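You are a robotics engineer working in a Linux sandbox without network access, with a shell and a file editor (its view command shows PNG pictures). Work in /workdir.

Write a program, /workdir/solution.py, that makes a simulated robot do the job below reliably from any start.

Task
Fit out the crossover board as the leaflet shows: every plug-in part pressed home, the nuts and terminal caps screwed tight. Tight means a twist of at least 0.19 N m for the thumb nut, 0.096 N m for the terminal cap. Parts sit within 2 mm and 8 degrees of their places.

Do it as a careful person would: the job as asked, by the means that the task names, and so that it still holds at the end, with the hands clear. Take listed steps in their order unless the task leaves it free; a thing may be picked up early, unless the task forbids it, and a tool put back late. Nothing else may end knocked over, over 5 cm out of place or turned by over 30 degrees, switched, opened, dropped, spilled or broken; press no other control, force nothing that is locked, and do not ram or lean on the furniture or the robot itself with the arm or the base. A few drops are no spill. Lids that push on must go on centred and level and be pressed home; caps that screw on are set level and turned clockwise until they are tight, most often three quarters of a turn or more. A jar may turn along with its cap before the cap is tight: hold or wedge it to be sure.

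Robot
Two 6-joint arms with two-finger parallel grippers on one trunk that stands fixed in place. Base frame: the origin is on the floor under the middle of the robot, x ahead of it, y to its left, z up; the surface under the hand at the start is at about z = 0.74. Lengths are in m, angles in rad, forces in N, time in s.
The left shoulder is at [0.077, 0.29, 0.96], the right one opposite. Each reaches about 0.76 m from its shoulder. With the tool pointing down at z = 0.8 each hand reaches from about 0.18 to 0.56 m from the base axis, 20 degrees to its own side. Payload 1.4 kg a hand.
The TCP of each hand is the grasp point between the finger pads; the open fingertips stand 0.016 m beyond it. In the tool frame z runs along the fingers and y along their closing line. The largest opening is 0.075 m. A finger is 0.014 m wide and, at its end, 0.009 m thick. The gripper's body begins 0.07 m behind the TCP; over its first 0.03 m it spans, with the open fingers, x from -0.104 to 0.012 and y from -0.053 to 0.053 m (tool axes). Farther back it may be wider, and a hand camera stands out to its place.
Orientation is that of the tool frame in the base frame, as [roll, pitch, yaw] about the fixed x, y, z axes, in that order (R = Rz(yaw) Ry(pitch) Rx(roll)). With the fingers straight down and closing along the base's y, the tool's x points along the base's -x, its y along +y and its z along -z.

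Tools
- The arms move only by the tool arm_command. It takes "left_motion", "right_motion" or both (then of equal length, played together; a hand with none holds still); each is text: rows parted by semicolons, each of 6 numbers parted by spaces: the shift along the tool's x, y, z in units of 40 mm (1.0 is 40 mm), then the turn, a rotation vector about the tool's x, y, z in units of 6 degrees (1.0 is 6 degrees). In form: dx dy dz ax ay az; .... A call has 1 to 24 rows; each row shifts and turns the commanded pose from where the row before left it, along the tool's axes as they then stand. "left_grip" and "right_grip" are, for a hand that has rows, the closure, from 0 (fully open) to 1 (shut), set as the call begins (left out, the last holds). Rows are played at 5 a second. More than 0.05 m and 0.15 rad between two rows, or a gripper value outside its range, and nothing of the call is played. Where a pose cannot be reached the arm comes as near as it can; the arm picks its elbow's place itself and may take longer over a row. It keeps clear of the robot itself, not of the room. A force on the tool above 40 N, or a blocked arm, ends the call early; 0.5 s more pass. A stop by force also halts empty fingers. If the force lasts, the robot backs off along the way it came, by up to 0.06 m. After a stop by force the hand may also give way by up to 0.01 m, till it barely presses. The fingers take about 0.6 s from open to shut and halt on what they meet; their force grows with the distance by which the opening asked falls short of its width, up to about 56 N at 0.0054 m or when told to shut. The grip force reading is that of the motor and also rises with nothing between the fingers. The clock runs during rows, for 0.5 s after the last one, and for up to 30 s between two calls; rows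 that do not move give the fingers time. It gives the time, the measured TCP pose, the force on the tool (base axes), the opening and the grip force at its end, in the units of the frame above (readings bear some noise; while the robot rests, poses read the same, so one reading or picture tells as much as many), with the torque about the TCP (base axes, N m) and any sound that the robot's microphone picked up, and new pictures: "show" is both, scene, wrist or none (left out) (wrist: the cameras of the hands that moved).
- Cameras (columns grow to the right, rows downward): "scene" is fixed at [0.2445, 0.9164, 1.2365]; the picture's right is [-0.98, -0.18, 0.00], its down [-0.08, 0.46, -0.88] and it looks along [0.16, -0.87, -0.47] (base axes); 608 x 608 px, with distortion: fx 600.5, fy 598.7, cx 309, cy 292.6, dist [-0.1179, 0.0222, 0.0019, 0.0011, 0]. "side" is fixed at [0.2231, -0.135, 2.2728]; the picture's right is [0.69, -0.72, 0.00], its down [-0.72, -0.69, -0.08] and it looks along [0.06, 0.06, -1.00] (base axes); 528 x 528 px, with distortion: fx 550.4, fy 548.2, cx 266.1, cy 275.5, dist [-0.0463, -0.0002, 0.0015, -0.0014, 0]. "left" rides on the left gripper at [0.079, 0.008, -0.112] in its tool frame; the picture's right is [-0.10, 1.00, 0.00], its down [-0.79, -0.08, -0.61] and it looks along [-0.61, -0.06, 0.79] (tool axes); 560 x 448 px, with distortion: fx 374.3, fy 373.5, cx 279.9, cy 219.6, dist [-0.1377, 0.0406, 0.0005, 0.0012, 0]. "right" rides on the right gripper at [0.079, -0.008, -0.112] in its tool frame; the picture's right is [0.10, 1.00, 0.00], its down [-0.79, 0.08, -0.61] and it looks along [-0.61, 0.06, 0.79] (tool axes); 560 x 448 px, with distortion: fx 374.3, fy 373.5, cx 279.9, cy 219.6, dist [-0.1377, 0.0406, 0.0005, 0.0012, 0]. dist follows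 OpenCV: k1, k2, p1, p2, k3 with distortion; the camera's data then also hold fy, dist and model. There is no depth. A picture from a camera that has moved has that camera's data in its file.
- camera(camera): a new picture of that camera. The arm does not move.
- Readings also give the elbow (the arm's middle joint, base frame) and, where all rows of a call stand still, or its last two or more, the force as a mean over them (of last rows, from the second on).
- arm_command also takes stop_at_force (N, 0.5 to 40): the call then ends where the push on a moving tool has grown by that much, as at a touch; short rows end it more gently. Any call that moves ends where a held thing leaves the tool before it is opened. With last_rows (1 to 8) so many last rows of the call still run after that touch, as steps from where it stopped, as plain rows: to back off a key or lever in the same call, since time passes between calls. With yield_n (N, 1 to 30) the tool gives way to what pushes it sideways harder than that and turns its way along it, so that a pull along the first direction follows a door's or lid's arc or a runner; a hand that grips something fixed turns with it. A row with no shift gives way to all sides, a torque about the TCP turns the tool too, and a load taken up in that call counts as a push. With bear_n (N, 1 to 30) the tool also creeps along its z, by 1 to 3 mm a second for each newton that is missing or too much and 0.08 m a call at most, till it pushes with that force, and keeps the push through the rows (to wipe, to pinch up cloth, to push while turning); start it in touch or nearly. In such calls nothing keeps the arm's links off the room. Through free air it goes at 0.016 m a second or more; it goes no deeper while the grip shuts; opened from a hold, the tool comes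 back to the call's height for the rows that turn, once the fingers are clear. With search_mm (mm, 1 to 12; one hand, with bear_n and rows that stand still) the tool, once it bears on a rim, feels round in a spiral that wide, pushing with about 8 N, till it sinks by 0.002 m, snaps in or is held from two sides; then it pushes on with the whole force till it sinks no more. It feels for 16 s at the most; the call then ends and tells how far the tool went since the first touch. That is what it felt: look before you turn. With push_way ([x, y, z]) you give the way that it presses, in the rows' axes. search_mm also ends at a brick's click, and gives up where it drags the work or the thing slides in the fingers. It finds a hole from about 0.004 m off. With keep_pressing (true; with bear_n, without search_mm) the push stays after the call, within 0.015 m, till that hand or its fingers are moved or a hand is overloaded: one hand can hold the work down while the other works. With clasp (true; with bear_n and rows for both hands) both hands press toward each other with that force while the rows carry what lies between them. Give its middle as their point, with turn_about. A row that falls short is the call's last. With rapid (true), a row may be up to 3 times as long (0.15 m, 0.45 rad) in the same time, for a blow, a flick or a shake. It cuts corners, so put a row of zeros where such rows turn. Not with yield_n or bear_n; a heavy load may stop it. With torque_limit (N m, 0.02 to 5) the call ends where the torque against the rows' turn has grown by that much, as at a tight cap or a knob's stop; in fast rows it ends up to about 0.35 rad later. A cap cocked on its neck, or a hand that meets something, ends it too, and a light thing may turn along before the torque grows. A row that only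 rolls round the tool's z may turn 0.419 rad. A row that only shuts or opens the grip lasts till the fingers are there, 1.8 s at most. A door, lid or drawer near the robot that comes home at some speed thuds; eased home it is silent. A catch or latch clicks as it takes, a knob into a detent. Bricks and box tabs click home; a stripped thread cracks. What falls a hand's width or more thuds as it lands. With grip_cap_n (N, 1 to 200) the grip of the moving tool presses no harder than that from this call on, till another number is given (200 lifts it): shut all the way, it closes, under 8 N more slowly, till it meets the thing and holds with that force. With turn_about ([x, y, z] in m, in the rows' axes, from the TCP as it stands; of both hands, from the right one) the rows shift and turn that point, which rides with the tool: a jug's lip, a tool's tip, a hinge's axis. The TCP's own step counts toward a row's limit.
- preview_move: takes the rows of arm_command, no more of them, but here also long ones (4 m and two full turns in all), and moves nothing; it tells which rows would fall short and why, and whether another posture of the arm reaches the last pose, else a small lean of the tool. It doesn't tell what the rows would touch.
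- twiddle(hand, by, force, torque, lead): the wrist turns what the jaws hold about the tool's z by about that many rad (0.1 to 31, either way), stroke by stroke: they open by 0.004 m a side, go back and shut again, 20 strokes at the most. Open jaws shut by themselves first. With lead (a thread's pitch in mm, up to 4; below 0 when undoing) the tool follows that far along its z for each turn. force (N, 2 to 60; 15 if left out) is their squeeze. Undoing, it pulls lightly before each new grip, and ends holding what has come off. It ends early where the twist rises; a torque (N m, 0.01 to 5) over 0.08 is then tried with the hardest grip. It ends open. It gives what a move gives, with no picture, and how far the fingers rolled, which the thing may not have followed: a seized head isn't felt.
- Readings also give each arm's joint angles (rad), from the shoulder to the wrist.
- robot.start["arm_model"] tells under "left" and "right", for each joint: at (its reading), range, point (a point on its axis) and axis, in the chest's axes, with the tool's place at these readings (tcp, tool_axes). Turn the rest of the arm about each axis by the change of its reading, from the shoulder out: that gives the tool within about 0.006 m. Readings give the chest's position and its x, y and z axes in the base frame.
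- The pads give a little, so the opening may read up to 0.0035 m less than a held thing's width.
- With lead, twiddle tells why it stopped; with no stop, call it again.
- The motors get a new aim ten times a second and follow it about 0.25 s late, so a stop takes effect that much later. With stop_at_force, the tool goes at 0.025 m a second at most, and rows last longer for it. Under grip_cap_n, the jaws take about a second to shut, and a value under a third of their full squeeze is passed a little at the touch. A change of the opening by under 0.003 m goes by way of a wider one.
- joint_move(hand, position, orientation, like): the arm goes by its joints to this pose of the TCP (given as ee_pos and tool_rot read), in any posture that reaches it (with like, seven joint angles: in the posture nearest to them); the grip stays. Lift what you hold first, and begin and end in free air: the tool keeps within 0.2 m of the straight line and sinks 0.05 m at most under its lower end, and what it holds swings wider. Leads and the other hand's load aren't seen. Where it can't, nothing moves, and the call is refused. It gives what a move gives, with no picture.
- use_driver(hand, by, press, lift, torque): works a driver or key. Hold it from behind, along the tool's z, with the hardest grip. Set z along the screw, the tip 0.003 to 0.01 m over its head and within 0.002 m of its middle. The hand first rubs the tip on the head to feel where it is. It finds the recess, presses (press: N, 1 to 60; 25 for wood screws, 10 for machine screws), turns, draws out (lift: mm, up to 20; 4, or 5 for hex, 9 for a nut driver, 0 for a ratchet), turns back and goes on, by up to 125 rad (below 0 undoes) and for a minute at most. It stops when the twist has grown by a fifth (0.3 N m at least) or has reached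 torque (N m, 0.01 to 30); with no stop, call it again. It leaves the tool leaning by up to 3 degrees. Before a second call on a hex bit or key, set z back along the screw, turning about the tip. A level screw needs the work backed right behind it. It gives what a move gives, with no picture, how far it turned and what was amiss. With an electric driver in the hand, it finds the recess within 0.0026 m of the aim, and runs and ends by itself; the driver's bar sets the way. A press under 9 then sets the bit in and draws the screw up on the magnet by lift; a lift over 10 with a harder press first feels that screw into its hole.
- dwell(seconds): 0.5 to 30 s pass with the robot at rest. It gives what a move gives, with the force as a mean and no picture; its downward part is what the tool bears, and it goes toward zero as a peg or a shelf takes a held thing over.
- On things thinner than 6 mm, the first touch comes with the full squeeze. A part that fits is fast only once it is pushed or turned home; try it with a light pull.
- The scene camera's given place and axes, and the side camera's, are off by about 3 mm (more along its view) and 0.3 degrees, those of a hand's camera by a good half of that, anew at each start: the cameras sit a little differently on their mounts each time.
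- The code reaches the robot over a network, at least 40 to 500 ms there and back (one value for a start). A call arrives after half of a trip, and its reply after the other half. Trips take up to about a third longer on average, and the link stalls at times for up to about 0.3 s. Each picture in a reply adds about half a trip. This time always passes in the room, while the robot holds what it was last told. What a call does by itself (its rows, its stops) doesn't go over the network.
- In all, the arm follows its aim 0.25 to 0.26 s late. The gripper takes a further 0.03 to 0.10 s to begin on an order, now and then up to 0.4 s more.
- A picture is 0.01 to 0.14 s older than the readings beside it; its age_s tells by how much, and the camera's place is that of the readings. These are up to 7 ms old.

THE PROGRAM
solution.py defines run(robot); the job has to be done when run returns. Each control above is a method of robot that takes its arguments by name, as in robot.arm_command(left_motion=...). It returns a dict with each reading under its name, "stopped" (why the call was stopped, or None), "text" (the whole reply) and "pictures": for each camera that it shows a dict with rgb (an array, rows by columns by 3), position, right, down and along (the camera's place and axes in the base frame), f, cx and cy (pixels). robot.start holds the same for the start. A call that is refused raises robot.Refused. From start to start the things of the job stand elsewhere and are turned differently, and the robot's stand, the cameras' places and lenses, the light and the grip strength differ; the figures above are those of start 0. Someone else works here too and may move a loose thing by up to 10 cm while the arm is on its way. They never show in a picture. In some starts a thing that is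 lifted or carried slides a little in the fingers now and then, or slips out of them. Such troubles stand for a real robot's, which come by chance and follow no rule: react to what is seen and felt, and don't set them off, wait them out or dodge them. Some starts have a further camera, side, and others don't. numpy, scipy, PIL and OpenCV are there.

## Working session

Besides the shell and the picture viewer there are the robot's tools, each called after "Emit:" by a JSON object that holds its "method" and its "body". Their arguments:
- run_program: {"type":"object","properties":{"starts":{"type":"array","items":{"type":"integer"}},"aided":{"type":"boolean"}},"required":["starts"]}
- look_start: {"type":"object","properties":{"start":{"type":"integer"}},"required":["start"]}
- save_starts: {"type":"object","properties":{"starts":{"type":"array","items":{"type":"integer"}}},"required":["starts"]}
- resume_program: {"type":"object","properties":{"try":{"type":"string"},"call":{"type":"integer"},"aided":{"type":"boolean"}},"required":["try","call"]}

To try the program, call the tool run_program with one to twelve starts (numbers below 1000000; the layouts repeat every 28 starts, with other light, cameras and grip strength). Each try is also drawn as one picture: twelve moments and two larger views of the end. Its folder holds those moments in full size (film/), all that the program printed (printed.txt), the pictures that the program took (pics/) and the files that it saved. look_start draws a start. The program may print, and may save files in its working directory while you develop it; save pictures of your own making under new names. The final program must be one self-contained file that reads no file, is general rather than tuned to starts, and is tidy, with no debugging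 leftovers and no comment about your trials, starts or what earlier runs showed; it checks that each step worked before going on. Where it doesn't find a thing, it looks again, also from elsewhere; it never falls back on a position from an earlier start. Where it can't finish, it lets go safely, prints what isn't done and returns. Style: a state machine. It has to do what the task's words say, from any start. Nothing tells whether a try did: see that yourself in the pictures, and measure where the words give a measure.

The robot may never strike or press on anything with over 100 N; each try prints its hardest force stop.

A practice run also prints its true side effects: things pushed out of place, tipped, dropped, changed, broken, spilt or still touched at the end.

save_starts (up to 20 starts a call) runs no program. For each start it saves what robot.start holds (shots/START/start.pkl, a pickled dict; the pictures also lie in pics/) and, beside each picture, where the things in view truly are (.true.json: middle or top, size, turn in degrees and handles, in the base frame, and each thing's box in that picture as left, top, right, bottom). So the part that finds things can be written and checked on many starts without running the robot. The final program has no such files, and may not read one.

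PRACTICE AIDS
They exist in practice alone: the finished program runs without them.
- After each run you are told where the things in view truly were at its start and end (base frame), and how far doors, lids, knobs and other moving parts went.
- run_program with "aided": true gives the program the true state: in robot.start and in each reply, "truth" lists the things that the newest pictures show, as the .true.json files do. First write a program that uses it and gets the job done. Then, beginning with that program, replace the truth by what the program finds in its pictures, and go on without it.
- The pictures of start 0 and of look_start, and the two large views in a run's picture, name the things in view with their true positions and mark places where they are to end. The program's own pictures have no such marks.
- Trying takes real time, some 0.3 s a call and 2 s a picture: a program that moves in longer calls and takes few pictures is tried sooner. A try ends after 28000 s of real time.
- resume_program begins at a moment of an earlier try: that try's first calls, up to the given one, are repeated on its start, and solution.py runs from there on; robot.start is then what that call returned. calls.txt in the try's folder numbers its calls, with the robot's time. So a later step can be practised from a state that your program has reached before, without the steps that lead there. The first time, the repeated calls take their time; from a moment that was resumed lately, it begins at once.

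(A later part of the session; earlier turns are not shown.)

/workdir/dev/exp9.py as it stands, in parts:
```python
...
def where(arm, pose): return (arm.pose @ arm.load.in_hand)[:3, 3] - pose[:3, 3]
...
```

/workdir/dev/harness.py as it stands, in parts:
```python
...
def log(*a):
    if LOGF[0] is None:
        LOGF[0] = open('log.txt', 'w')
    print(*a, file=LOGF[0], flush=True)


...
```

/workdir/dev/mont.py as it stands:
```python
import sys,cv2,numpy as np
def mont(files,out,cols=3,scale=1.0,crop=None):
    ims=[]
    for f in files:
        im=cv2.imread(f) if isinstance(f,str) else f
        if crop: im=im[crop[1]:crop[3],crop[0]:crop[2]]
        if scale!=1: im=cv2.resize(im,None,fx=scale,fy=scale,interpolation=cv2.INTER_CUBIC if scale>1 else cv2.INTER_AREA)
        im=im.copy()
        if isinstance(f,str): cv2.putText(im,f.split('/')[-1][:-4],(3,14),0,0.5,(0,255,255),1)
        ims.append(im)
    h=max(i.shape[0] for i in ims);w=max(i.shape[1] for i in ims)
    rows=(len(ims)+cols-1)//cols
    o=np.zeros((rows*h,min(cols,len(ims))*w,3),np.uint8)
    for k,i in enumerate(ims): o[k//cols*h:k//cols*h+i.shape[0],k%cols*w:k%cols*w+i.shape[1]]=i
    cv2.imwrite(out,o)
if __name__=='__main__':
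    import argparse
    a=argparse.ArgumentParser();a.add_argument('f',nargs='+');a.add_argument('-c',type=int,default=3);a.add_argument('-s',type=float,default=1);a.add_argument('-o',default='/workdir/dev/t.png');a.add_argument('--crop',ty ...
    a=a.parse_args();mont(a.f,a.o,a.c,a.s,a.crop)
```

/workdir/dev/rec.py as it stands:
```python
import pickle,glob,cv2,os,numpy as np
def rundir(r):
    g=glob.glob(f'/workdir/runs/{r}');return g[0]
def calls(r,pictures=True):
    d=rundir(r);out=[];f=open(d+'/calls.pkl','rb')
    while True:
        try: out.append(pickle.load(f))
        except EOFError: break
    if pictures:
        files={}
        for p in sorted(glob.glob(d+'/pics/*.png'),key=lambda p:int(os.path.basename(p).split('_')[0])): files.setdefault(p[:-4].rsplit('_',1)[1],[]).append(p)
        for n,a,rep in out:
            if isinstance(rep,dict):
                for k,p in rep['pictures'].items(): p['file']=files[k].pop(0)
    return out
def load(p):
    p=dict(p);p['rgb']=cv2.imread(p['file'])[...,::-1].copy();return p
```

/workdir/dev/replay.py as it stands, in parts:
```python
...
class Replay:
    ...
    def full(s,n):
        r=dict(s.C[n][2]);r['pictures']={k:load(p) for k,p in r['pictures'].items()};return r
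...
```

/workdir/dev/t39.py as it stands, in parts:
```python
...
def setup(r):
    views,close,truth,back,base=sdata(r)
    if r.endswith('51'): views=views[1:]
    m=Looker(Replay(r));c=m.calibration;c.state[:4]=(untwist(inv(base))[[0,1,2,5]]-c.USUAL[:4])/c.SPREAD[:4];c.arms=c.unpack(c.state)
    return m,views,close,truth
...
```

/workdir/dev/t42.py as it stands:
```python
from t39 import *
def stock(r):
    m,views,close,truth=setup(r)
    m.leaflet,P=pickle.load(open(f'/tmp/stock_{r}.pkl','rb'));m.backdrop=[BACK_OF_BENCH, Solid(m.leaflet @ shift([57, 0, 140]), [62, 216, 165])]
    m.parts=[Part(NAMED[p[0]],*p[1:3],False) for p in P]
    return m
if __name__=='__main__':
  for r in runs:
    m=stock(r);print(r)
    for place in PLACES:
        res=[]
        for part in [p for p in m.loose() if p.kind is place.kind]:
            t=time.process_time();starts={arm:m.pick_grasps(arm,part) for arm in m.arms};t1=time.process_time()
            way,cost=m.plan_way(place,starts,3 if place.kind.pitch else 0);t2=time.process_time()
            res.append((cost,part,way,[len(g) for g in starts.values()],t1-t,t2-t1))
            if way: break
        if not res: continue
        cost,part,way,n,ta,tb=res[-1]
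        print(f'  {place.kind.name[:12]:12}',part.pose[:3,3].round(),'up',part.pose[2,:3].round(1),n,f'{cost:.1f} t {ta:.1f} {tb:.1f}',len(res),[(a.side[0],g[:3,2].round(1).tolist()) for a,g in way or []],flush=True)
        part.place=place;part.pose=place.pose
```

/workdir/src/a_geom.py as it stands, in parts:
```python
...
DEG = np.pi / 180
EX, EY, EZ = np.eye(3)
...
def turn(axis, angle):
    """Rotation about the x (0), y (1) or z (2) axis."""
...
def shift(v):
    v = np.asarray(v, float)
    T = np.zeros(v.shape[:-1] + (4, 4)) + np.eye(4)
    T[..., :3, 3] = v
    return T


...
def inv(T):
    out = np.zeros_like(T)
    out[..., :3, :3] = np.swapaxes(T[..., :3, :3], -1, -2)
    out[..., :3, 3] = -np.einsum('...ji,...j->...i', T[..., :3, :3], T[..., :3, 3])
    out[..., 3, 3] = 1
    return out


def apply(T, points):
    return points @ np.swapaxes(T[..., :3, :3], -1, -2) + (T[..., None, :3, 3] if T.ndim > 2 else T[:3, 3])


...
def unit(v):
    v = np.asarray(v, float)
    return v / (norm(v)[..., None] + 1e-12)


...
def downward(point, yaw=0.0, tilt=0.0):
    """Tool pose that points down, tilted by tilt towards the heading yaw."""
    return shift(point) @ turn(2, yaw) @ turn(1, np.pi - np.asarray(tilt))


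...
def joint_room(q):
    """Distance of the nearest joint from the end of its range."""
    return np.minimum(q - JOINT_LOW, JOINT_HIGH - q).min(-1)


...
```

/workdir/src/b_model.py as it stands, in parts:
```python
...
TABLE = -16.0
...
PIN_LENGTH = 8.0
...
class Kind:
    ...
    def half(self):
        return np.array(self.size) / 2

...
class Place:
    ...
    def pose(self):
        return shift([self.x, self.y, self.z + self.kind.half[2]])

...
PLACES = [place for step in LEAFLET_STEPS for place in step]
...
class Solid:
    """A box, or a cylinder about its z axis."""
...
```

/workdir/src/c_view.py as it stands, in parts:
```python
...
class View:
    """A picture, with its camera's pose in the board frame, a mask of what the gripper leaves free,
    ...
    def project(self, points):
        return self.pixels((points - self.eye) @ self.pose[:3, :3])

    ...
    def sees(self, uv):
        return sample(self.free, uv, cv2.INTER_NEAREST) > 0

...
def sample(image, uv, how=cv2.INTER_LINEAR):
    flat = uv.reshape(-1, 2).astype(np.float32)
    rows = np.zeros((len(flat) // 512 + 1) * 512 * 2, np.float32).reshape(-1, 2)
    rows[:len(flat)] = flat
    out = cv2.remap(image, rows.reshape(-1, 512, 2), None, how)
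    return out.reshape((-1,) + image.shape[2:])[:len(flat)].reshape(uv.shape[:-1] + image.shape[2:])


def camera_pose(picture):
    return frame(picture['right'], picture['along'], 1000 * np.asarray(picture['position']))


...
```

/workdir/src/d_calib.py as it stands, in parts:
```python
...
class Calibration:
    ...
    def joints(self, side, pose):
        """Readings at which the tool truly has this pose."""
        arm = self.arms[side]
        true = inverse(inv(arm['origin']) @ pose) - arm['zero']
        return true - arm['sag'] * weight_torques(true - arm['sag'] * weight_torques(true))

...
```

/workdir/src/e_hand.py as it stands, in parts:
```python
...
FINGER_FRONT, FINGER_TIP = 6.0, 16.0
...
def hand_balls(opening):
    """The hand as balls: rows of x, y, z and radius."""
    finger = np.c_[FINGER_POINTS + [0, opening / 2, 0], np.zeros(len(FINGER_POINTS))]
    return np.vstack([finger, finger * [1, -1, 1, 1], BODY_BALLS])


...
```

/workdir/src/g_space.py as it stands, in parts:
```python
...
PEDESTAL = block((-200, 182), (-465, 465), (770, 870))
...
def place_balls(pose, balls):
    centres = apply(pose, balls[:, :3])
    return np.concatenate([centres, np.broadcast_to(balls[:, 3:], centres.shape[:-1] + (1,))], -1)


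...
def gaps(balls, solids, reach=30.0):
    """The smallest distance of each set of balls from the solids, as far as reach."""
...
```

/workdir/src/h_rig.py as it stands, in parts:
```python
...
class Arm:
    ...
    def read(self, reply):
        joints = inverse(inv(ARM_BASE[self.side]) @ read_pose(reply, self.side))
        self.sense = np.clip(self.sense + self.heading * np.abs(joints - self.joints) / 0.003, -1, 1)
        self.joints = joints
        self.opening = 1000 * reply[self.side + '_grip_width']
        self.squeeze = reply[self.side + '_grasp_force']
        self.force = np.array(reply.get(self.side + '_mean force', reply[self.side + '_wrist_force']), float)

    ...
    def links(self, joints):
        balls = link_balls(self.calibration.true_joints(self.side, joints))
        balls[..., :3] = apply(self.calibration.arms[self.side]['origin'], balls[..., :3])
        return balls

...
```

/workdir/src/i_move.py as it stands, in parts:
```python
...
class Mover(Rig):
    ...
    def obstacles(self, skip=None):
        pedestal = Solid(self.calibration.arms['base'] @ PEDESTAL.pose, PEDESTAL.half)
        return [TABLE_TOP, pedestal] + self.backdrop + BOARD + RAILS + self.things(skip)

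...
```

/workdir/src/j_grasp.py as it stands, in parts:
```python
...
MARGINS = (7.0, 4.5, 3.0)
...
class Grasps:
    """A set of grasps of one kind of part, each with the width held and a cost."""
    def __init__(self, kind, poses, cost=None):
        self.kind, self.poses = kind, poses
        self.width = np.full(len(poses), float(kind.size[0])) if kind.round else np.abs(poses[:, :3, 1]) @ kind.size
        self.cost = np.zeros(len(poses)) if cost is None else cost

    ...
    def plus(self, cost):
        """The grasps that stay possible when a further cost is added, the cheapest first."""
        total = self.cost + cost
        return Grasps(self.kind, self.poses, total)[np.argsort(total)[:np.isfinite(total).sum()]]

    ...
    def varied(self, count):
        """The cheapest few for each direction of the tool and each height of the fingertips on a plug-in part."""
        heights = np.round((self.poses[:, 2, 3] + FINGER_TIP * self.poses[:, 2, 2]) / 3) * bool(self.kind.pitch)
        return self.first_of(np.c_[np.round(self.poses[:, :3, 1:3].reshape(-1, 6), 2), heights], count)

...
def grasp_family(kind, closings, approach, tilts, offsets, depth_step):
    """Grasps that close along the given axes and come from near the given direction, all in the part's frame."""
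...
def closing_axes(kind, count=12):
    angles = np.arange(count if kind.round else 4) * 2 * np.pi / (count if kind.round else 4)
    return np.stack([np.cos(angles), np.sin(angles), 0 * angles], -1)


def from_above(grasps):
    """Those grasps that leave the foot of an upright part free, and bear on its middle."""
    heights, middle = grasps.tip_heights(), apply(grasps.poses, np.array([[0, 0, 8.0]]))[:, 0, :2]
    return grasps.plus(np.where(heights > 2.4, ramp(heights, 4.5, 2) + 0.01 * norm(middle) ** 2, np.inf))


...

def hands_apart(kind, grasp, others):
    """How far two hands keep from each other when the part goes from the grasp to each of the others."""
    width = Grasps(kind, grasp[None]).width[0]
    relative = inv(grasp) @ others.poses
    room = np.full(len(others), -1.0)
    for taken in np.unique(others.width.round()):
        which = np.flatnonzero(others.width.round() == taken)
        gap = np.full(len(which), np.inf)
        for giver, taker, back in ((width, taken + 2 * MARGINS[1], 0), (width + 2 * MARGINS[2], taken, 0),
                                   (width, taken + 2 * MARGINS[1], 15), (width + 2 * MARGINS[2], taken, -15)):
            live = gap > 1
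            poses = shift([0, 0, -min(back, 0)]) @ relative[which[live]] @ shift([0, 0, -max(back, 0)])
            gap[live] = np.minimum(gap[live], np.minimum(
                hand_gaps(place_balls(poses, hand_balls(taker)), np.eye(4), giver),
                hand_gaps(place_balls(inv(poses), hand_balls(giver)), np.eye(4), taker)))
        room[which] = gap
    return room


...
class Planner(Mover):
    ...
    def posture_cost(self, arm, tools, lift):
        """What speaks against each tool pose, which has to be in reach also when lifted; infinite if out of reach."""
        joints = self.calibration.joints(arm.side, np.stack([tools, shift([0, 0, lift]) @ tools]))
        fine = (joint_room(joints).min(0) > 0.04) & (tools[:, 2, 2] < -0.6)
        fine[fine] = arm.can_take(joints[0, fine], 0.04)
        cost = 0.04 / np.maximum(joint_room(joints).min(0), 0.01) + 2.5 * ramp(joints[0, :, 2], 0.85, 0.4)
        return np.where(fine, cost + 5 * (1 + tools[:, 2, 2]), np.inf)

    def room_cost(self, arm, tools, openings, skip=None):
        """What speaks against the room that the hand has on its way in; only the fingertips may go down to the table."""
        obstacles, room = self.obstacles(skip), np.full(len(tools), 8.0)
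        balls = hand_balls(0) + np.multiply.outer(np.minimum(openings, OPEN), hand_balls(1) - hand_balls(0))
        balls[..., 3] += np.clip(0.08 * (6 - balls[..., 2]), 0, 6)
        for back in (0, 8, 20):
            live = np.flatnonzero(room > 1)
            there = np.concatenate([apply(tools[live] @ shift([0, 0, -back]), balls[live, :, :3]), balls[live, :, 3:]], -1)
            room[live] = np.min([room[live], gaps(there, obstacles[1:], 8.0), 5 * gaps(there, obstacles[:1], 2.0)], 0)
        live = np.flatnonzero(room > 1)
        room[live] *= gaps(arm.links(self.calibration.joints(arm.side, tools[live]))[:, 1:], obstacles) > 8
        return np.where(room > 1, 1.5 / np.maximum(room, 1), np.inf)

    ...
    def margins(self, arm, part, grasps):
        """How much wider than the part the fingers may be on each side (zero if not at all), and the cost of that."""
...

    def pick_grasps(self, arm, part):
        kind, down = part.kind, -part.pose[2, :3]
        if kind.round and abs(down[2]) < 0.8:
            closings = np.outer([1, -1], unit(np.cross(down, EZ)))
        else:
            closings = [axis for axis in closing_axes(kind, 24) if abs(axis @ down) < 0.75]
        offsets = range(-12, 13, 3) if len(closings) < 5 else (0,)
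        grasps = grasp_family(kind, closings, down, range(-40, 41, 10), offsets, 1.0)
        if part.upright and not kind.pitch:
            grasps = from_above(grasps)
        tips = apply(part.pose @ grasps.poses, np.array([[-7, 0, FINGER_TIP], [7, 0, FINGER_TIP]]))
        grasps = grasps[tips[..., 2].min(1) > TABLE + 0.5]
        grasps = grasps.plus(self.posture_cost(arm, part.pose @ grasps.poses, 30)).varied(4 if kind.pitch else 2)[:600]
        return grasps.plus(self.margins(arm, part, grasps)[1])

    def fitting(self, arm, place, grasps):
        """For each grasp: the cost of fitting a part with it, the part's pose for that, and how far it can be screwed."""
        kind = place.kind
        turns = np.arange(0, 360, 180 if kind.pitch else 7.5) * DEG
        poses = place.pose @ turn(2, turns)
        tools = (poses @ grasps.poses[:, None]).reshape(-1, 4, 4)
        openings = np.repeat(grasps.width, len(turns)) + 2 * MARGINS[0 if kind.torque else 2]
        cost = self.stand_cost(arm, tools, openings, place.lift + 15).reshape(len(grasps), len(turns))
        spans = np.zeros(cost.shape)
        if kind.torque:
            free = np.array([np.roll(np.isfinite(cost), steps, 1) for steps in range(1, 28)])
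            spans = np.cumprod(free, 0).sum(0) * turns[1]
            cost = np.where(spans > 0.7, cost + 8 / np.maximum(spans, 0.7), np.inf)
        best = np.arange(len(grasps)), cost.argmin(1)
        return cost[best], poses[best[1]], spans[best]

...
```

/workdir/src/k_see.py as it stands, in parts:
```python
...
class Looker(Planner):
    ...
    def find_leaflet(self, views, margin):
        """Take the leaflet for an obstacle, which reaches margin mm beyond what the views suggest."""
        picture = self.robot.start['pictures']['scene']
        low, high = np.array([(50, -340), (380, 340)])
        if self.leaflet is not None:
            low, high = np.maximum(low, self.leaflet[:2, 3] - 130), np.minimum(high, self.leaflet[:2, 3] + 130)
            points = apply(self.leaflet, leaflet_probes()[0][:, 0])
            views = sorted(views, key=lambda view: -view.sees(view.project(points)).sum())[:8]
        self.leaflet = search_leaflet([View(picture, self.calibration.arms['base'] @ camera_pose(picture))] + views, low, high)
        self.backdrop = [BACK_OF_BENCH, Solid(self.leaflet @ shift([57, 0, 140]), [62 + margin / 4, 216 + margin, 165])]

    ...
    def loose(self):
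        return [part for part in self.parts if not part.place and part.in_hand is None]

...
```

View /workdir/dev/t.png

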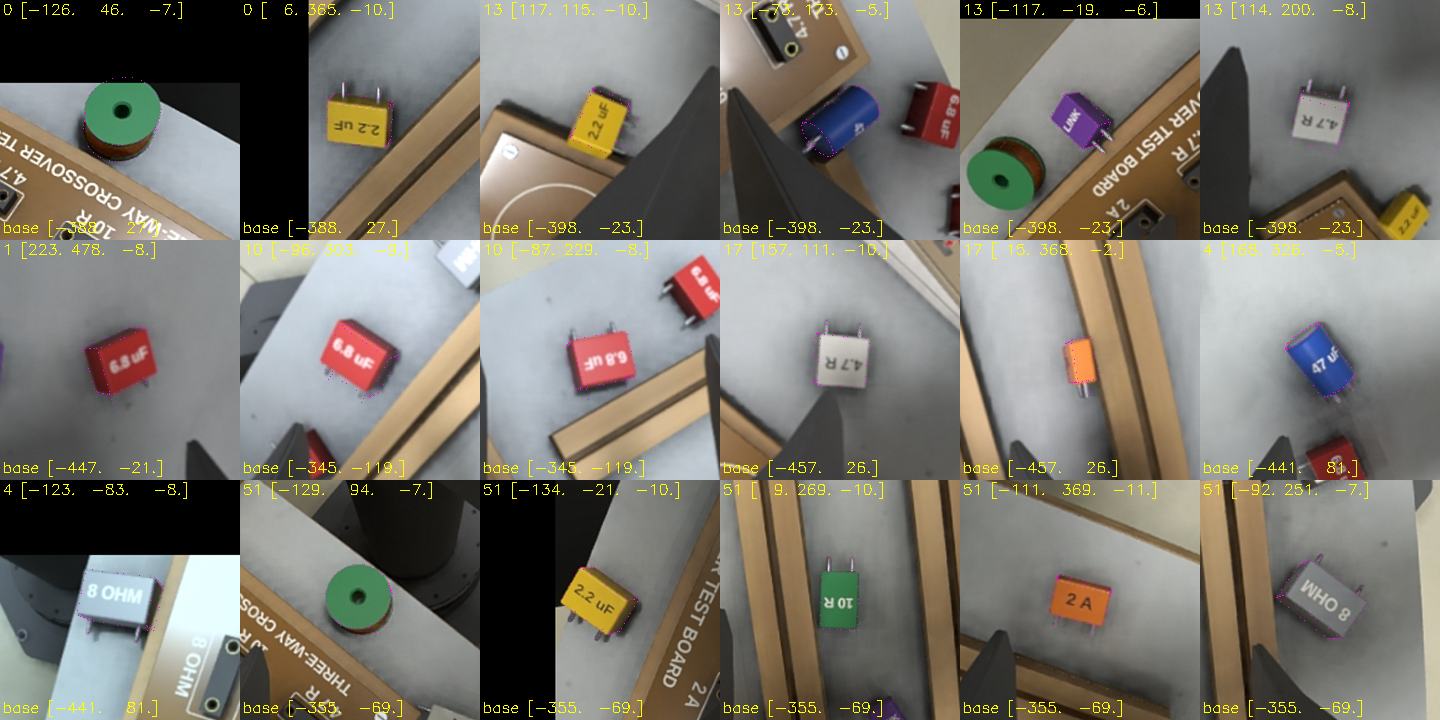

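```bash
cd /workdir/dev; cat > t44.py <<'E'
from t42 import *
cases=[]
for r in sorted(os.path.basename(p) for p in glob.glob('/workdir/runs/01[56]_*')):
    m=stock(r)
    for place in PLACES:
        L=[p for p in m.loose() if p.kind is place.kind];ok=None
        for part in L:
            if sum(len(m.pick_grasps(arm,part)) for arm in m.arms): ok=part;break
        if not L: continue
        if not ok:
            print(r,part.kind.name,part.pose[:3,3].round(),'base',apply(inv(m.calibration.arms['base']),part.pose[:3,3]).round(),'y',part.pose[:3,1].round(1))
            for arm in m.arms:
                kind, down = part.kind, -part.pose[2, :3]
                if kind.round and abs(down[2]) < 0.8: closings = np.outer([1, -1], unit(np.cross(down, EZ)))
                else: closings = [axis for axis in closing_axes(kind, 24) if abs(axis @ down) < 0.75]
                offsets = range(-12, 13, 3) if len(closings) < 5 else (0,)
                g = grasp_family(kind, closings, down, range(-40, 41, 10), offsets, 1.0)
                if part.upright and not kind.pitch: g = from_above(g)
                tips = apply(part.pose @ g.poses, np.array([[-7, 0, FINGER_TIP], [7, 0, FINGER_TIP]]))
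                g = g[tips[..., 2].min(1) > TABLE + 0.5];n0=len(g)
                q=m.calibration.joints(arm.side,part.pose@g.poses);jr=joint_room(q);b=np.argmax(jr)
                g = g.plus(m.posture_cost(arm, part.pose @ g.poses, 30));n1=len(g)
                out=''
                if n1:
                    tools=part.pose@g.poses;balls=place_balls(tools,hand_balls(g.width[0]+6));obs=m.obstacles(part)
                    G=np.array([gaps(balls,[o]) for o in obs[1:]]);k=np.argmax(G.min(0));o=obs[1:][np.argmin(G[:,k])]
                    out=f'best room {G.min(0).max():.1f} vs {o.centre.round()} {o.half.round()} link {gaps(arm.links(m.calibration.joints(arm.side,tools[k]))[1:],obs):.0f}'
                print('    ',arm.side,n0,n1,'jr',jr[b].round(2),q[b].round(2),out)
        part.place=place;part.pose=place.pose
E
python t44.py
```

```text
015_start0 small coil [-126.   46.   -7.] base [262.  16. 751.] y [ 0.  1. -0.]
     left 1768 1138 jr 1.08 [-0.96  0.57  1.97  0.39  0.02  0.1 ] best room 4.8 vs [ 0.  0. -8.] [ 95. 150.   8.] link 30
     right 1768 1116 jr 1.08 [ 1.    0.65  1.84  0.45 -0.   -0.03] best room 4.8 vs [ 0.  0. -8.] [ 95. 150.   8.] link 30
015_start0 box capacitor [  6. 365. -10.] base [397. 333. 748.] y [0.8 0.6 0. ]
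     left 890 701 jr 1.05 [0.04 0.56 2.   0.46 0.15 1.  ] best room 0.8 vs [ 40. 310.  -8.] [ 16. 125.   8.] link 30
     right 890 0 jr -1.06 [ 0.87  1.6  -0.7   1.06 -0.67  1.91] 
015_start13 box capacitor [117. 115. -10.] base [516. 138. 746.] y [-1.  -0.1  0. ]
     left 854 601 jr 0.86 [-0.27  0.92  1.34  0.65  0.49  1.19] best room -3.3 vs [  0.   0. -10.] [103. 158.   6.] link 30
     right 854 0 jr -0.09 [ 0.58  1.49  0.37  0.96 -0.45  2.14] 
015_start13 can capacitor [-73. 173.  -5.] base [325. 196. 752.] y [ 0.  -0.6  0.8]
     left 1526 728 jr 1.01 [-0.31  0.57  2.04  0.51  0.   -0.33] best room -1.2 vs [  0.   0. -10.] [103. 158.   6.] link 30
     right 1526 498 jr 0.59 [1.24 1.13 0.95 0.73 0.65 1.13] best room -2.4 vs [  0.   0. -10.] [103. 158.   6.] link 30
015_start13 link plug [-117.  -19.   -6.] base [281.   4. 750.] y [ 0.2 -1.   0. ]
     left 1404 1125 jr 1.02 [-0.87  0.65  1.85  0.51 -0.14 -1.03] best room 1.6 vs [  0.   0. -10.] [103. 158.   6.] link 30
     right 1404 593 jr 1.11 [0.96 0.6  1.94 0.32 0.25 0.76] best room 1.6 vs [  0.   0. -10.] [103. 158.   6.] link 30
015_start13 cement resistor [114. 200.  -8.] base [513. 223. 748.] y [ 0.7 -0.7  0.3]
     left 1242 610 jr 1.16 [-0.09  0.77  1.66  0.37  0.03 -0.89] best room 30.0 vs [-407.  -23.   64.] [191. 465.  50.] link 30
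     right 1242 0 jr -0.3 [ 0.94  1.53  0.06  0.65  0.3  -0.03] 
016_start1 film capacitor [223. 478.  -8.] base [672. 497. 748.] y [-1.  -0.2 -0. ]
     left 1468 0 jr -0.98 [ 0.21  1.51 -0.62  1.34 -0.7  -1.54] 
     right 1468 0 jr -3.58 [ 0.78  1.61 -3.22  0.86 -0.56  2.29] 
016_start10 film capacitor [-96. 303.  -9.] base [233. 431. 749.] y [-1.  -0.2 -0. ]
     left 1454 1214 jr 0.85 [ 1.02  0.56  2.2   0.63  0.24 -0.72] best room 2.4 vs [-354. -119.   63.] [191. 465.  50.] link 30
     right 1454 0 jr -0.62 [ 1.24  1.57 -0.24  0.83 -0.25  2.67] 
016_start10 film capacitor [-87. 229.  -8.] base [246. 358. 749.] y [-0.3 -1.   0. ]
     left 1500 677 jr 0.84 [ 0.12  0.56  2.21  0.68 -0.12  0.35] best room 3.3 vs [-50. 310.  -8.] [ 16. 125.   8.] link 30
     right 1500 0 jr -1.45 [ 1.31  1.49 -1.09  1.38  0.35  1.56] 
016_start17 cement resistor [157. 111. -10.] base [616.  72. 746.] y [ 0.6 -0.8  0. ]
     left 908 72 jr 0.12 [-0.65  1.37  0.73  0.78 -0.67  1.93] best room -13.5 vs [55. 20. 28.] [13. 13.  6.] link 30
     right 908 6 jr 0.24 [ 0.58  1.35  0.6   0.45 -0.04 -0.05] best room -9.6 vs [55. 20. 28.] [13. 13.  6.] link 30
016_start17 tweeter fuse [ 15. 368.  -2.] base [480. 333. 754.] y [-0.  0.  1.]
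     left 3446 3292 jr 0.77 [ 0.18  0.84  1.51  0.76  0.   -1.27] best room 9.8 vs [ 40. 310.  -8.] [ 16. 125.   8.] link 30
     right 3446 0 jr -0.62 [ 0.87  1.61 -0.13  0.65 -0.37  2.67] 
016_start4 can capacitor [168. 326.  -5.] base [608. 249. 752.] y [-1.  -0.1  0.3]
     left 1376 0 jr 0.06 [0.02 1.4  0.42 1.19 0.7  1.43] 
     right 1376 0 jr -1.23 [ 0.6   1.6  -0.87  0.91 -0.61  2.15] 
016_start4 load plug [-123.  -83.   -8.] base [ 320. -162.  749.] y [-1.  -0.1  0. ]
     left 1670 303 jr 1.22 [-0.99  0.83  1.6   0.03  0.31  0.39] best room -1.6 vs [ 0.  0. -8.] [ 95. 150.   8.] link 30
     right 1670 1410 jr 0.96 [ 0.66  0.57  2.07  0.57  0.14 -0.99] best room -1.6 vs [ 0.  0. -8.] [ 95. 150.   8.] link 30
016_start51 small coil [-129.   94.   -7.] base [229. 159. 747.] y [0. 1. 0.]
     left 1769 1166 jr 0.87 [-0.41  0.59  2.16  0.66  0.2  -0.63] best room 4.1 vs [-364.  -69.   66.] [191. 465.  50.] link 30
     right 1769 853 jr 1.3 [ 1.2   0.74  1.72  0.12 -0.05 -0.07] best room 4.1 vs [-364.  -69.   66.] [191. 465.  50.] link 30
016_start51 box capacitor [-134.  -21.  -10.] base [221.  44. 744.] y [-1.   0.1  0. ]
     left 902 457 jr 1.02 [-1.09  0.57  2.03  0.51  0.    0.64] best room -9.7 vs [-364.  -69.   66.] [191. 465.  50.] link 30
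     right 902 365 jr 1.11 [ 1.13  0.64  1.88  0.42 -0.05 -0.27] best room -5.0 vs [-364.  -69.   66.] [191. 465.  50.] link 26
016_start51 power resistor [  9. 269. -10.] base [369. 331. 744.] y [-1.   0.1 -0. ]
     left 950 865 jr 0.96 [ 0.31  0.61  2.02  0.57  0.16 -1.09] best room -5.0 vs [ 40. 310.  -8.] [ 16. 125.   8.] link 30
     right 950 0 jr -0.38 [ 1.07  1.53 -0.02  0.67 -0.21 -0.26] 
016_start51 tweeter fuse [-111.  369.  -11.] base [251. 433. 743.] y [ 0.1 -1.   0. ]
     left 450 225 jr 0.93 [ 0.47  0.56  2.12  0.6  -0.06  0.38] best room 1.7 vs [-364.  -69.   66.] [191. 465.  50.] link 30
     right 450 0 jr -1.73 [ 1.52  1.6  -1.37  1.15  0.69 -1.75] 
016_start51 load plug [-92. 251.  -7.] base [268. 315. 747.] y [-0.7  0.7 -0. ]
     left 1732 1126 jr 0.87 [ 0.31  0.59  2.17  0.66  0.17 -0.48] best room 4.3 vs [-50. 310.  -8.] [ 16. 125.   8.] link 30
     right 1732 34 jr 0.31 [1.31 1.3  0.67 0.48 0.32 0.39] best room -42.3 vs [-364.  -69.   66.] [191. 465.  50.] link 12
```

```bash
cd /workdir; python - <<'E'
s=open('src/j_grasp.py').read()
s=s.replace('''        self.width = np.full(len(poses), float(kind.size[0])) if kind.round else np.abs(poses[:, :3, 1]) @ kind.size
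''','''        x, y, z = np.abs(poses[:, :3, 1]).T
        across = kind.size[0] * np.hypot(x, y) if kind.round else kind.size[0] * x + kind.size[1] * y
        self.width = across + z * (kind.size[2] + PIN_LENGTH * bool(kind.pitch))
''')
s=s.replace('''def hands_apart(''','''def square_grasps(part):
    """Grasps from above that close squarely on the flanks of a loose part."""
    kind, down = part.kind, -part.pose[2, :3]
    if kind.round and abs(down[2]) < 0.8:
        closings = np.outer([1, -1], unit(np.cross(down, EZ)))
    else:
        closings = [axis for axis in closing_axes(kind, 24) if abs(axis @ down) < 0.75]
    grasps = grasp_family(kind, closings, down, range(-40, 41, 10), range(-12, 13, 3) if len(closings) < 5 else (0,), 1.0)
    return from_above(grasps) if part.upright and not kind.pitch else grasps


def makeshift_grasps(part):
    """Grasps from above that close in any level direction, good enough to move a part to a better place."""
    kind = part.kind
    turns = downward(part.pose[:3, 3], np.arange(0, 360, 10)[:, None] * DEG, np.arange(-40, 41, 10) * DEG).reshape(-1, 4, 4)
    turns = inv(part.pose) @ turns
    turns = turns @ shift(np.outer(turns[:, 2, 1], [0, -PIN_LENGTH / 2 * bool(kind.pitch), 0]))
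    poses = (turns[:, None] @ shift([[x, 0, z] for x in (-6, -3, 0, 3, 6) for z in np.arange(-22, -5, 1.5)])).reshape(-1, 4, 4)
    line = np.linspace(-0.8, 0.8, 4)
    x, _, z = np.moveaxis(apply(inv(poses), np.stack(np.meshgrid(line, line, line), -1).reshape(-1, 3) * kind.half), -1, 0)
    held = np.clip(np.minimum(8.5 - np.abs(x), FINGER_TIP - z) / 3, 0, 1).mean(1) * np.prod(kind.size) ** (2 / 3)
    along = np.abs(poses[:, :3, 1])
    square = np.maximum(np.hypot(along[:, 0], along[:, 1]), along[:, 2]) if kind.round else along.max(1)
    return Grasps(kind, poses).plus(np.where(held > 55, 200 / (held + 1) + 7 * (1 - square) + 0.7 * along[:, 2], np.inf))


def hands_apart(''')
a=s.index("    def pick_grasps");b=s.index("    def fitting(")
s=s[:a]+'''    def pick_grasps(self, arm, part, grasps):
        """Those of the grasps with which the arm can take a loose part up."""
        tips = apply(part.pose @ grasps.poses, np.array([[-7, 0, FINGER_TIP], [7, 0, FINGER_TIP]]))
        grasps = grasps[tips[..., 2].min(1) > TABLE + 0.5]
        grasps = grasps.plus(self.posture_cost(arm, part.pose @ grasps.poses, 30))
        grasps = grasps[np.isfinite(self.room_cost(arm, part.pose @ grasps.poses, grasps.width + 2 * MARGINS[2], part, (0,)))]
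        grasps = grasps.varied(3)[:600]
        return grasps.plus(self.margins(arm, part, grasps)[1])

'''+s[b:]
s=s.replace("def room_cost(self, arm, tools, openings, skip=None):","def room_cost(self, arm, tools, openings, skip=None, backs=(0, 8, 20)):").replace("        for back in (0, 8, 20):\n","        for back in backs:\n")
open('src/j_grasp.py','w').write(s)
s=open('dev/t42.py').read()
s=s.replace("m.pick_grasps(arm,part)","m.pick_grasps(arm,part,square_grasps(part))")
s=s.replace("        print(f'  {place","""        if not way:
            t=time.process_time();mk={arm:m.pick_grasps(arm,part,makeshift_grasps(part)) for arm in m.arms}
            print('       makeshift',[(a.side,len(g),g.cost[:1],g.poses[:1,:3,1],(part.pose@g.poses[:1])[:,2,2]) for a,g in mk.items()],round(time.process_time()-t,1))
        print(f'  {place""")
open('dev/t42.py','w').write(s)
E
cd dev; python t42.py 015_start0 015_start13 016_start1 016_start10 016_start17 > /tmp/o1.txt 2>&1 & python t42.py 016_start20 016_start24 016_start27 016_start4 016_start51 > /tmp/o2.txt 2>&1; wait; cat /tmp/o1.txt /tmp/o2.txt | awk '/^01/ || /inf/ || /makesh/ || /Error/'
```

```text
015_start0
       makeshift [('left', 235, array([3.69]), array([[-0.  ,  0.26, -0.97]]), array([-0.98])), ('right', 0, array([], dtype=float64), array([], shape=(0, 3), dtype=float64), array([], dtype=float64))] 0.6
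  box capacito [  6. 365. -10.] up [-1.  0.  0.] [0, 0] inf t 0.3 0.1 1 []
015_start13
       makeshift [('left', 37, array([3.12]), array([[-0.  , -0.07,  1.  ]]), array([-0.98])), ('right', 0, array([], dtype=float64), array([], shape=(0, 3), dtype=float64), array([], dtype=float64))] 0.7
  box capacito [117. 115. -10.] up [-1.  0. -0.] [0, 0] inf t 0.3 0.1 1 []
       makeshift [('left', 306, array([2.27]), array([[ 0.02,  0.01, -1.  ]]), array([-0.98])), ('right', 56, array([3.]), array([[-0.02, -0.01,  1.  ]]), array([-0.87]))] 2.4
  can capacito [-73. 173.  -5.] up [-0.6  0.8  0. ] [0, 0] inf t 0.2 0.4 1 []
       makeshift [('left', 9, array([3.38]), array([[ 0.07,  0.98, -0.17]]), array([-0.94])), ('right', 4, array([4.74]), array([[-0.15,  0.87,  0.47]]), array([-0.94]))] 1.9
  link plug    [-117.  -19.   -6.] up [-0.9  0.  -0.3] [0, 0] inf t 0.3 0.1 1 []
016_start1
       makeshift [('left', 48, array([3.97]), array([[-0.  , -0.02,  1.  ]]), array([-0.77])), ('right', 0, array([], dtype=float64), array([], shape=(0, 3), dtype=float64), array([], dtype=float64))] 0.4
  film capacit [223. 478.  -8.] up [-1. -0. -0.] [0, 0] inf t 0.2 0.1 1 []
016_start10
       makeshift [('left', 111, array([3.08]), array([[-0.  , -0.05,  1.  ]]), array([-0.87])), ('right', 543, array([1.58]), array([[-0.  ,  1.  ,  0.05]]), array([-1.]))] 1.3
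  black termin [  49. -291.   -6.] up [-1.  0. -0.] [0, 21] inf t 0.1 0.0 1 []
       makeshift [('left', 8, array([5.32]), array([[ 0.  , -0.86,  0.51]]), array([-1.])), ('right', 0, array([], dtype=float64), array([], shape=(0, 3), dtype=float64), array([], dtype=float64))] 0.9
  film capacit [-96. 303.  -9.] up [-1. -0.  0.] [0, 0] inf t 0.3 0.1 2 []
       makeshift [('left', 0, array([], dtype=float64), array([], shape=(0, 3), dtype=float64), array([], dtype=float64)), ('right', 0, array([], dtype=float64), array([], shape=(0, 3), dtype=float64), array([], dtype=float64))] 1.1
  film capacit [-87. 229.  -8.] up [-1.  0.  0.] [0, 0] inf t 0.3 0.1 1 []
016_start17
       makeshift [('left', 105, array([4.2]), array([[-0.  , -0.04, -1.  ]]), array([-0.77])), ('right', 0, array([], dtype=float64), array([], shape=(0, 3), dtype=float64), array([], dtype=float64))] 0.3
  cement resis [157. 111. -10.] up [-1.  0.  0.] [0, 0] inf t 0.2 0.1 1 []
016_start20
016_start24
016_start27
016_start4
       makeshift [('left', 600, array([2.44]), array([[0.01, 0.05, 1.  ]]), array([-0.94])), ('right', 0, array([], dtype=float64), array([], shape=(0, 3), dtype=float64), array([], dtype=float64))] 0.7
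  can capacito [168. 326.  -5.] up [-1.   0.3 -0. ] [0, 0] inf t 0.1 0.2 1 []
       makeshift [('left', 73, array([4.45]), array([[ 0.  , -0.18,  0.98]]), array([-0.87])), ('right', 53, array([5.87]), array([[-0.  ,  0.94,  0.35]]), array([-0.87]))] 0.4
  link plug    [147.  82. -10.] up [-1. -0.  0.] [0, 9] inf t 0.2 0.2 1 []
       makeshift [('left', 27, array([2.89]), array([[ 0.  ,  0.08, -1.  ]]), array([-0.98])), ('right', 63, array([3.04]), array([[-0.  ,  0.09,  1.  ]]), array([-1.]))] 1.9
  load plug    [-123.  -83.   -8.] up [-1.  0. -0.] [0, 0] inf t 0.4 0.1 1 []
016_start51
       makeshift [('left', 1, array([5.08]), array([[-0.  ,  1.  , -0.01]]), array([-0.94])), ('right', 0, array([], dtype=float64), array([], shape=(0, 3), dtype=float64), array([], dtype=float64))] 2.0
  small coil   [-129.   94.   -7.] up [-0.  0.  1.] [0, 0] inf t 0.4 0.0 1 []
       makeshift [('left', 0, array([], dtype=float64), array([], shape=(0, 3), dtype=float64), array([], dtype=float64)), ('right', 0, array([], dtype=float64), array([], shape=(0, 3), dtype=float64), array([], dtype=float64))] 1.1
  box capacito [-134.  -21.  -10.] up [-1.  0. -0.] [0, 0] inf t 0.2 0.1 1 []
       makeshift [('left', 74, array([3.12]), array([[-0.  ,  0.15,  0.99]]), array([-0.98])), ('right', 0, array([], dtype=float64), array([], shape=(0, 3), dtype=float64), array([], dtype=float64))] 0.5
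  power resist [  9. 269. -10.] up [-1. -0. -0.] [0, 0] inf t 0.3 0.1 1 []
       makeshift [('left', 246, array([3.25]), array([[-0.  ,  0.07,  1.  ]]), array([-1.])), ('right', 0, array([], dtype=float64), array([], shape=(0, 3), dtype=float64), array([], dtype=float64))] 0.4
  tweeter fuse [-111.  369.  -11.] up [-1.  0. -0.] [0, 0] inf t 0.2 0.1 1 []
```

```bash
cd /workdir/dev; cat > t45.py <<'E'
from t42 import *
ims=[]
for r in ('016_start51','016_start10'):
    m=stock(r);_,views,_,_=setup(r)
    P=Solid(m.calibration.arms['base'] @ PEDESTAL.pose, PEDESTAL.half)
    def edges(P):
        out=[]
        for ax in range(3):
            for a in(-1,1):
                for b in(-1,1):
                    p=np.zeros((200,3));p[:,ax]=np.linspace(-1,1,200);p[:,(ax+1)%3]=a;p[:,(ax+2)%3]=b;out.append(apply(P.pose,p*P.half))
        return np.vstack(out)
    E=edges(P);front=E[apply(inv(P.pose),E)[:,0]>P.half[0]-1]
    vs=sorted(views,key=lambda v:-v.sees(v.project(front)).sum())[:2]
    pic=m.robot.start['pictures']['scene'];vs.append(View(pic,m.calibration.arms['base']@camera_pose(pic)))
    for v in vs:
        im=(255*(v.rgb/255.)**0.55).astype(np.uint8)[...,::-1].copy()
        for p in v.project(E): cv2.circle(im,tuple(p.round().astype(int)),1,(255,0,255),-1)
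        ims.append(cv2.resize(im,None,fx=448/im.shape[0],fy=448/im.shape[0]))
mont(ims,'t.png',3)
E
python t45.py
```

```text
(no output)
```

View /workdir/dev/t.png

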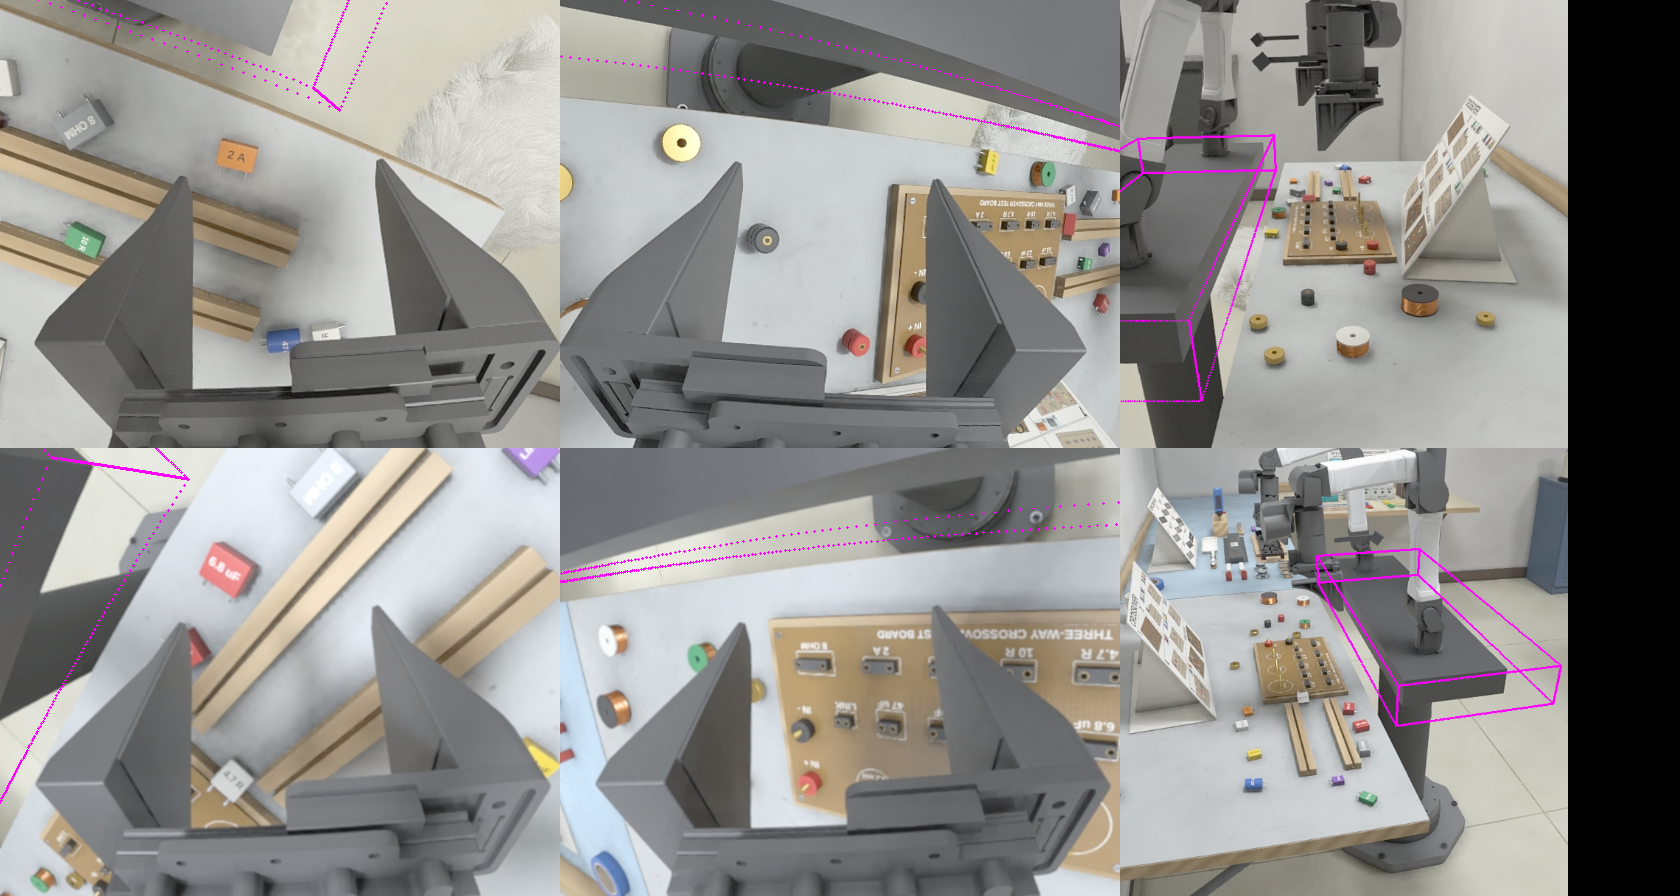

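```bash
cd /workdir/dev; cat > t46.py <<'E'
from sdata import *
V=[]
for s in range(40):
    st=pickle.load(open(f'/workdir/shots/{s}/start.pkl','rb'))
    for k in ('scene','side'):
        if k in st['pictures']:
            p=st['pictures'][k]
            if 'rgb' not in p: print(p.keys())
            v=View(p,camera_pose(p));g=cv2.GaussianBlur(np.log(v.rgb.astype(np.float32).mean(-1)+10),(0,0),1.2)
            v.g=np.minimum(np.hypot(cv2.Sobel(g,cv2.CV_32F,1,0),cv2.Sobel(g,cv2.CV_32F,0,1)),0.8);v.k=k;V.append(v)
X,Z=np.meshgrid(np.arange(130,200,2.),np.arange(760,900,2.),indexing='ij')
ys=np.linspace(-420,420,40)
S=0
for v in V:
    P=np.stack(np.broadcast_arrays(X[...,None],ys,Z[...,None]),-1);S=S+sample(v.g,v.project(P)).mean(-1)
from scipy.ndimage import maximum_filter
for i,j in zip(*np.nonzero((S==maximum_filter(S,7))&(S>0.5*S.max()))): print('front',X[i,j],Z[i,j],S[i,j])
Y,Z=np.meshgrid(np.arange(400,500,2.),np.arange(760,900,2.),indexing='ij');xs=np.linspace(-60,150,20);S=0
for v in V:
  for sg in (1,-1):
    P=np.stack(np.broadcast_arrays(xs,sg*Y[...,None],Z[...,None]),-1);S=S+sample(v.g,v.project(P)).mean(-1)
for i,j in zip(*np.nonzero((S==maximum_filter(S,7))&(S>0.5*S.max()))): print('side',Y[i,j],Z[i,j],S[i,j])
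print(np.round([v.eye for v in V if v.k=='scene'][:40:3]))
E
python t46.py
```

```text
front 164.0 858.0 38.960842
front 166.0 798.0 31.359734
front 188.0 860.0 23.60842
front 196.0 878.0 22.7635
side 432.0 858.0 63.477882
side 450.0 808.0 39.117878
[[  244.   916.  1236.]
 [ -252. -1039.  1410.]
 [  145.   892.  1070.]
 [   41.  -852.  1206.]
 [  114.  -887.  1088.]
 [  118.  1303.  1268.]
 [ -150.  1717.  1354.]
 [   -7.   789.  1258.]
 [   -2.   896.  1095.]
 [  806.  -746.  1281.]
 [   -5.  -882.  1094.]
 [  114.  1242.  1156.]
 [ -206. -1152.  1210.]
 [   53.  -903.  1130.]]
```

```bash
cd /workdir; sed -i 's/^PEDESTAL = .*/PEDESTAL = block((-200, 172), (-445, 445), (790, 866))/' src/g_space.py; python - <<'E'
s=open('src/j_grasp.py').read()
a=s.index("def makeshift_grasps");b=s.index("def hands_apart(")
s=s[:a]+'''def makeshift_grasps(part, lean=0.0):
    """Grasps from above that close in any direction, lean off the level; good enough to move a part to a better place."""
    kind = part.kind
    turns = downward(part.pose[:3, 3], np.arange(0, 360, 10)[:, None] * DEG, np.arange(-40, 41, 10) * DEG).reshape(-1, 4, 4)
    turns = inv(part.pose) @ turns @ turn(0, lean)
    turns = turns @ shift(np.outer(turns[:, 2, 1], [0, -PIN_LENGTH / 2 * bool(kind.pitch), 0]))
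    poses = (turns[:, None] @ shift([[x, 0, z] for x in (-6, -3, 0, 3, 6) for z in np.arange(-22, -5, 1.5)])).reshape(-1, 4, 4)
    line = np.linspace(-0.8, 0.8, 4)
    x, y, z = np.moveaxis(apply(inv(poses), np.stack(np.meshgrid(line, line, line), -1).reshape(-1, 3) * kind.half), -1, 0)
    between = np.clip(np.minimum(8.5 - np.abs(x), FINGER_TIP - z) / 3, 0, 1)
    held = 2 * np.prod(kind.size) ** (2 / 3) * np.minimum(*[(between * (side * (y - y.mean(1, keepdims=True)) > 0)).mean(1) for side in (1, -1)])
    along = np.abs(poses[:, :3, 1])
    square = np.maximum(np.hypot(along[:, 0], along[:, 1]), along[:, 2]) if kind.round else along.max(1)
    return Grasps(kind, poses).plus(np.where(held > 50, 200 / (held + 1) + 7 * (1 - square) + 0.7 * along[:, 2], np.inf))


'''+s[b:]
open('src/j_grasp.py','w').write(s)
s=open('dev/t42.py').read()
s=s.replace("            t=time.process_time();mk=","          for lean in (0,12,-12):\n            t=time.process_time();mk=").replace("makeshift_grasps(part)","makeshift_grasps(part,lean*DEG)").replace("print('       makeshift',[(a.side,len(g),g.cost[:1],g.poses[:1,:3,1],(part.pose@g.poses[:1])[:,2,2]) for a,g in mk.items()],round(time.process_time()-t,1))","print('       makeshift',lean,[(a.side,len(g),g.cost[:1],g.poses[:1,:3,1],(part.pose@g.poses[:1])[:,2,2]) for a,g in mk.items() if len(g)],round(time.process_time()-t,1))\n            if sum(map(len,mk.values()))>5: break")
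open('dev/t42.py','w').write(s)
E
cd dev; python t42.py 015_start0 015_start13 016_start1 016_start10 016_start17 > /tmp/o1.txt 2>&1 & python t42.py 016_start20 016_start24 016_start27 016_start4 016_start51 > /tmp/o2.txt 2>&1; wait; cat /tmp/o1.txt /tmp/o2.txt | awk '/^01/ || /inf/ || /makesh/ || /Error/'
```

```text
015_start0
       makeshift 0 [('left', 229, array([3.84]), array([[-0.  ,  0.09, -1.  ]]), array([-0.98]))] 0.5
  box capacito [  6. 365. -10.] up [-1.  0.  0.] [0, 0] inf t 0.2 0.1 1 []
015_start13
       makeshift 0 [('left', 37, array([3.13]), array([[-0.  , -0.07,  1.  ]]), array([-0.98]))] 0.7
  box capacito [117. 115. -10.] up [-1.  0. -0.] [0, 0] inf t 0.2 0.1 1 []
       makeshift 0 [('left', 268, array([2.37]), array([[ 0.02,  0.01, -1.  ]]), array([-0.98])), ('right', 50, array([3.01]), array([[-0.02, -0.01,  1.  ]]), array([-0.87]))] 1.9
  can capacito [-73. 173.  -5.] up [-0.6  0.8  0. ] [0, 0] inf t 0.2 0.3 1 []
016_start1
       makeshift 0 [('left', 45, array([3.97]), array([[-0.  , -0.02,  1.  ]]), array([-0.77]))] 0.5
  film capacit [223. 478.  -8.] up [-1. -0. -0.] [0, 0] inf t 0.3 0.1 1 []
016_start10
       makeshift 0 [('left', 110, array([3.08]), array([[-0.  , -0.05,  1.  ]]), array([-0.87])), ('right', 544, array([1.6]), array([[-0.  ,  1.  ,  0.05]]), array([-1.]))] 1.4
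  black termin [  49. -291.   -6.] up [-1.  0. -0.] [0, 21] inf t 0.1 0.0 1 []
016_start17
       makeshift 0 [('left', 103, array([4.21]), array([[-0.  , -0.04, -1.  ]]), array([-0.77]))] 0.4
  cement resis [157. 111. -10.] up [-1.  0.  0.] [0, 0] inf t 0.2 0.1 1 []
016_start20
016_start24
016_start27
016_start4
       makeshift 0 [('left', 594, array([2.45]), array([[0.01, 0.05, 1.  ]]), array([-0.94]))] 0.7
  can capacito [168. 326.  -5.] up [-1.   0.3 -0. ] [0, 0] inf t 0.1 0.2 1 []
       makeshift 0 [('left', 67, array([4.56]), array([[ 0.  , -0.18,  0.98]]), array([-0.87])), ('right', 48, array([6.12]), array([[-0.  ,  0.86,  0.51]]), array([-0.87]))] 0.4
  link plug    [147.  82. -10.] up [-1. -0.  0.] [0, 9] inf t 0.2 0.2 1 []
       makeshift 0 [('left', 47, array([2.76]), array([[ 0.  , -0.09, -1.  ]]), array([-0.98])), ('right', 72, array([2.65]), array([[-0.  , -0.08,  1.  ]]), array([-0.98]))] 1.7
  load plug    [-123.  -83.   -8.] up [-1.  0. -0.] [0, 0] inf t 0.4 0.1 1 []
016_start51
       makeshift 0 [('left', 2, array([5.35]), array([[0.  , 0.98, 0.2 ]]), array([-0.98])), ('right', 2, array([4.79]), array([[0.  , 0.98, 0.2 ]]), array([-0.98]))] 1.1
       makeshift 12 [('left', 12, array([4.96]), array([[ 0.2 , -0.97,  0.14]]), array([-0.98]))] 1.1
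  box capacito [-134.  -21.  -10.] up [-1.  0. -0.] [0, 0] inf t 0.3 0.0 1 []
       makeshift 0 [('left', 84, array([3.16]), array([[-0.  , -0.03,  1.  ]]), array([-0.94]))] 0.5
  power resist [  9. 269. -10.] up [-1. -0. -0.] [0, 0] inf t 0.2 0.1 1 []
```

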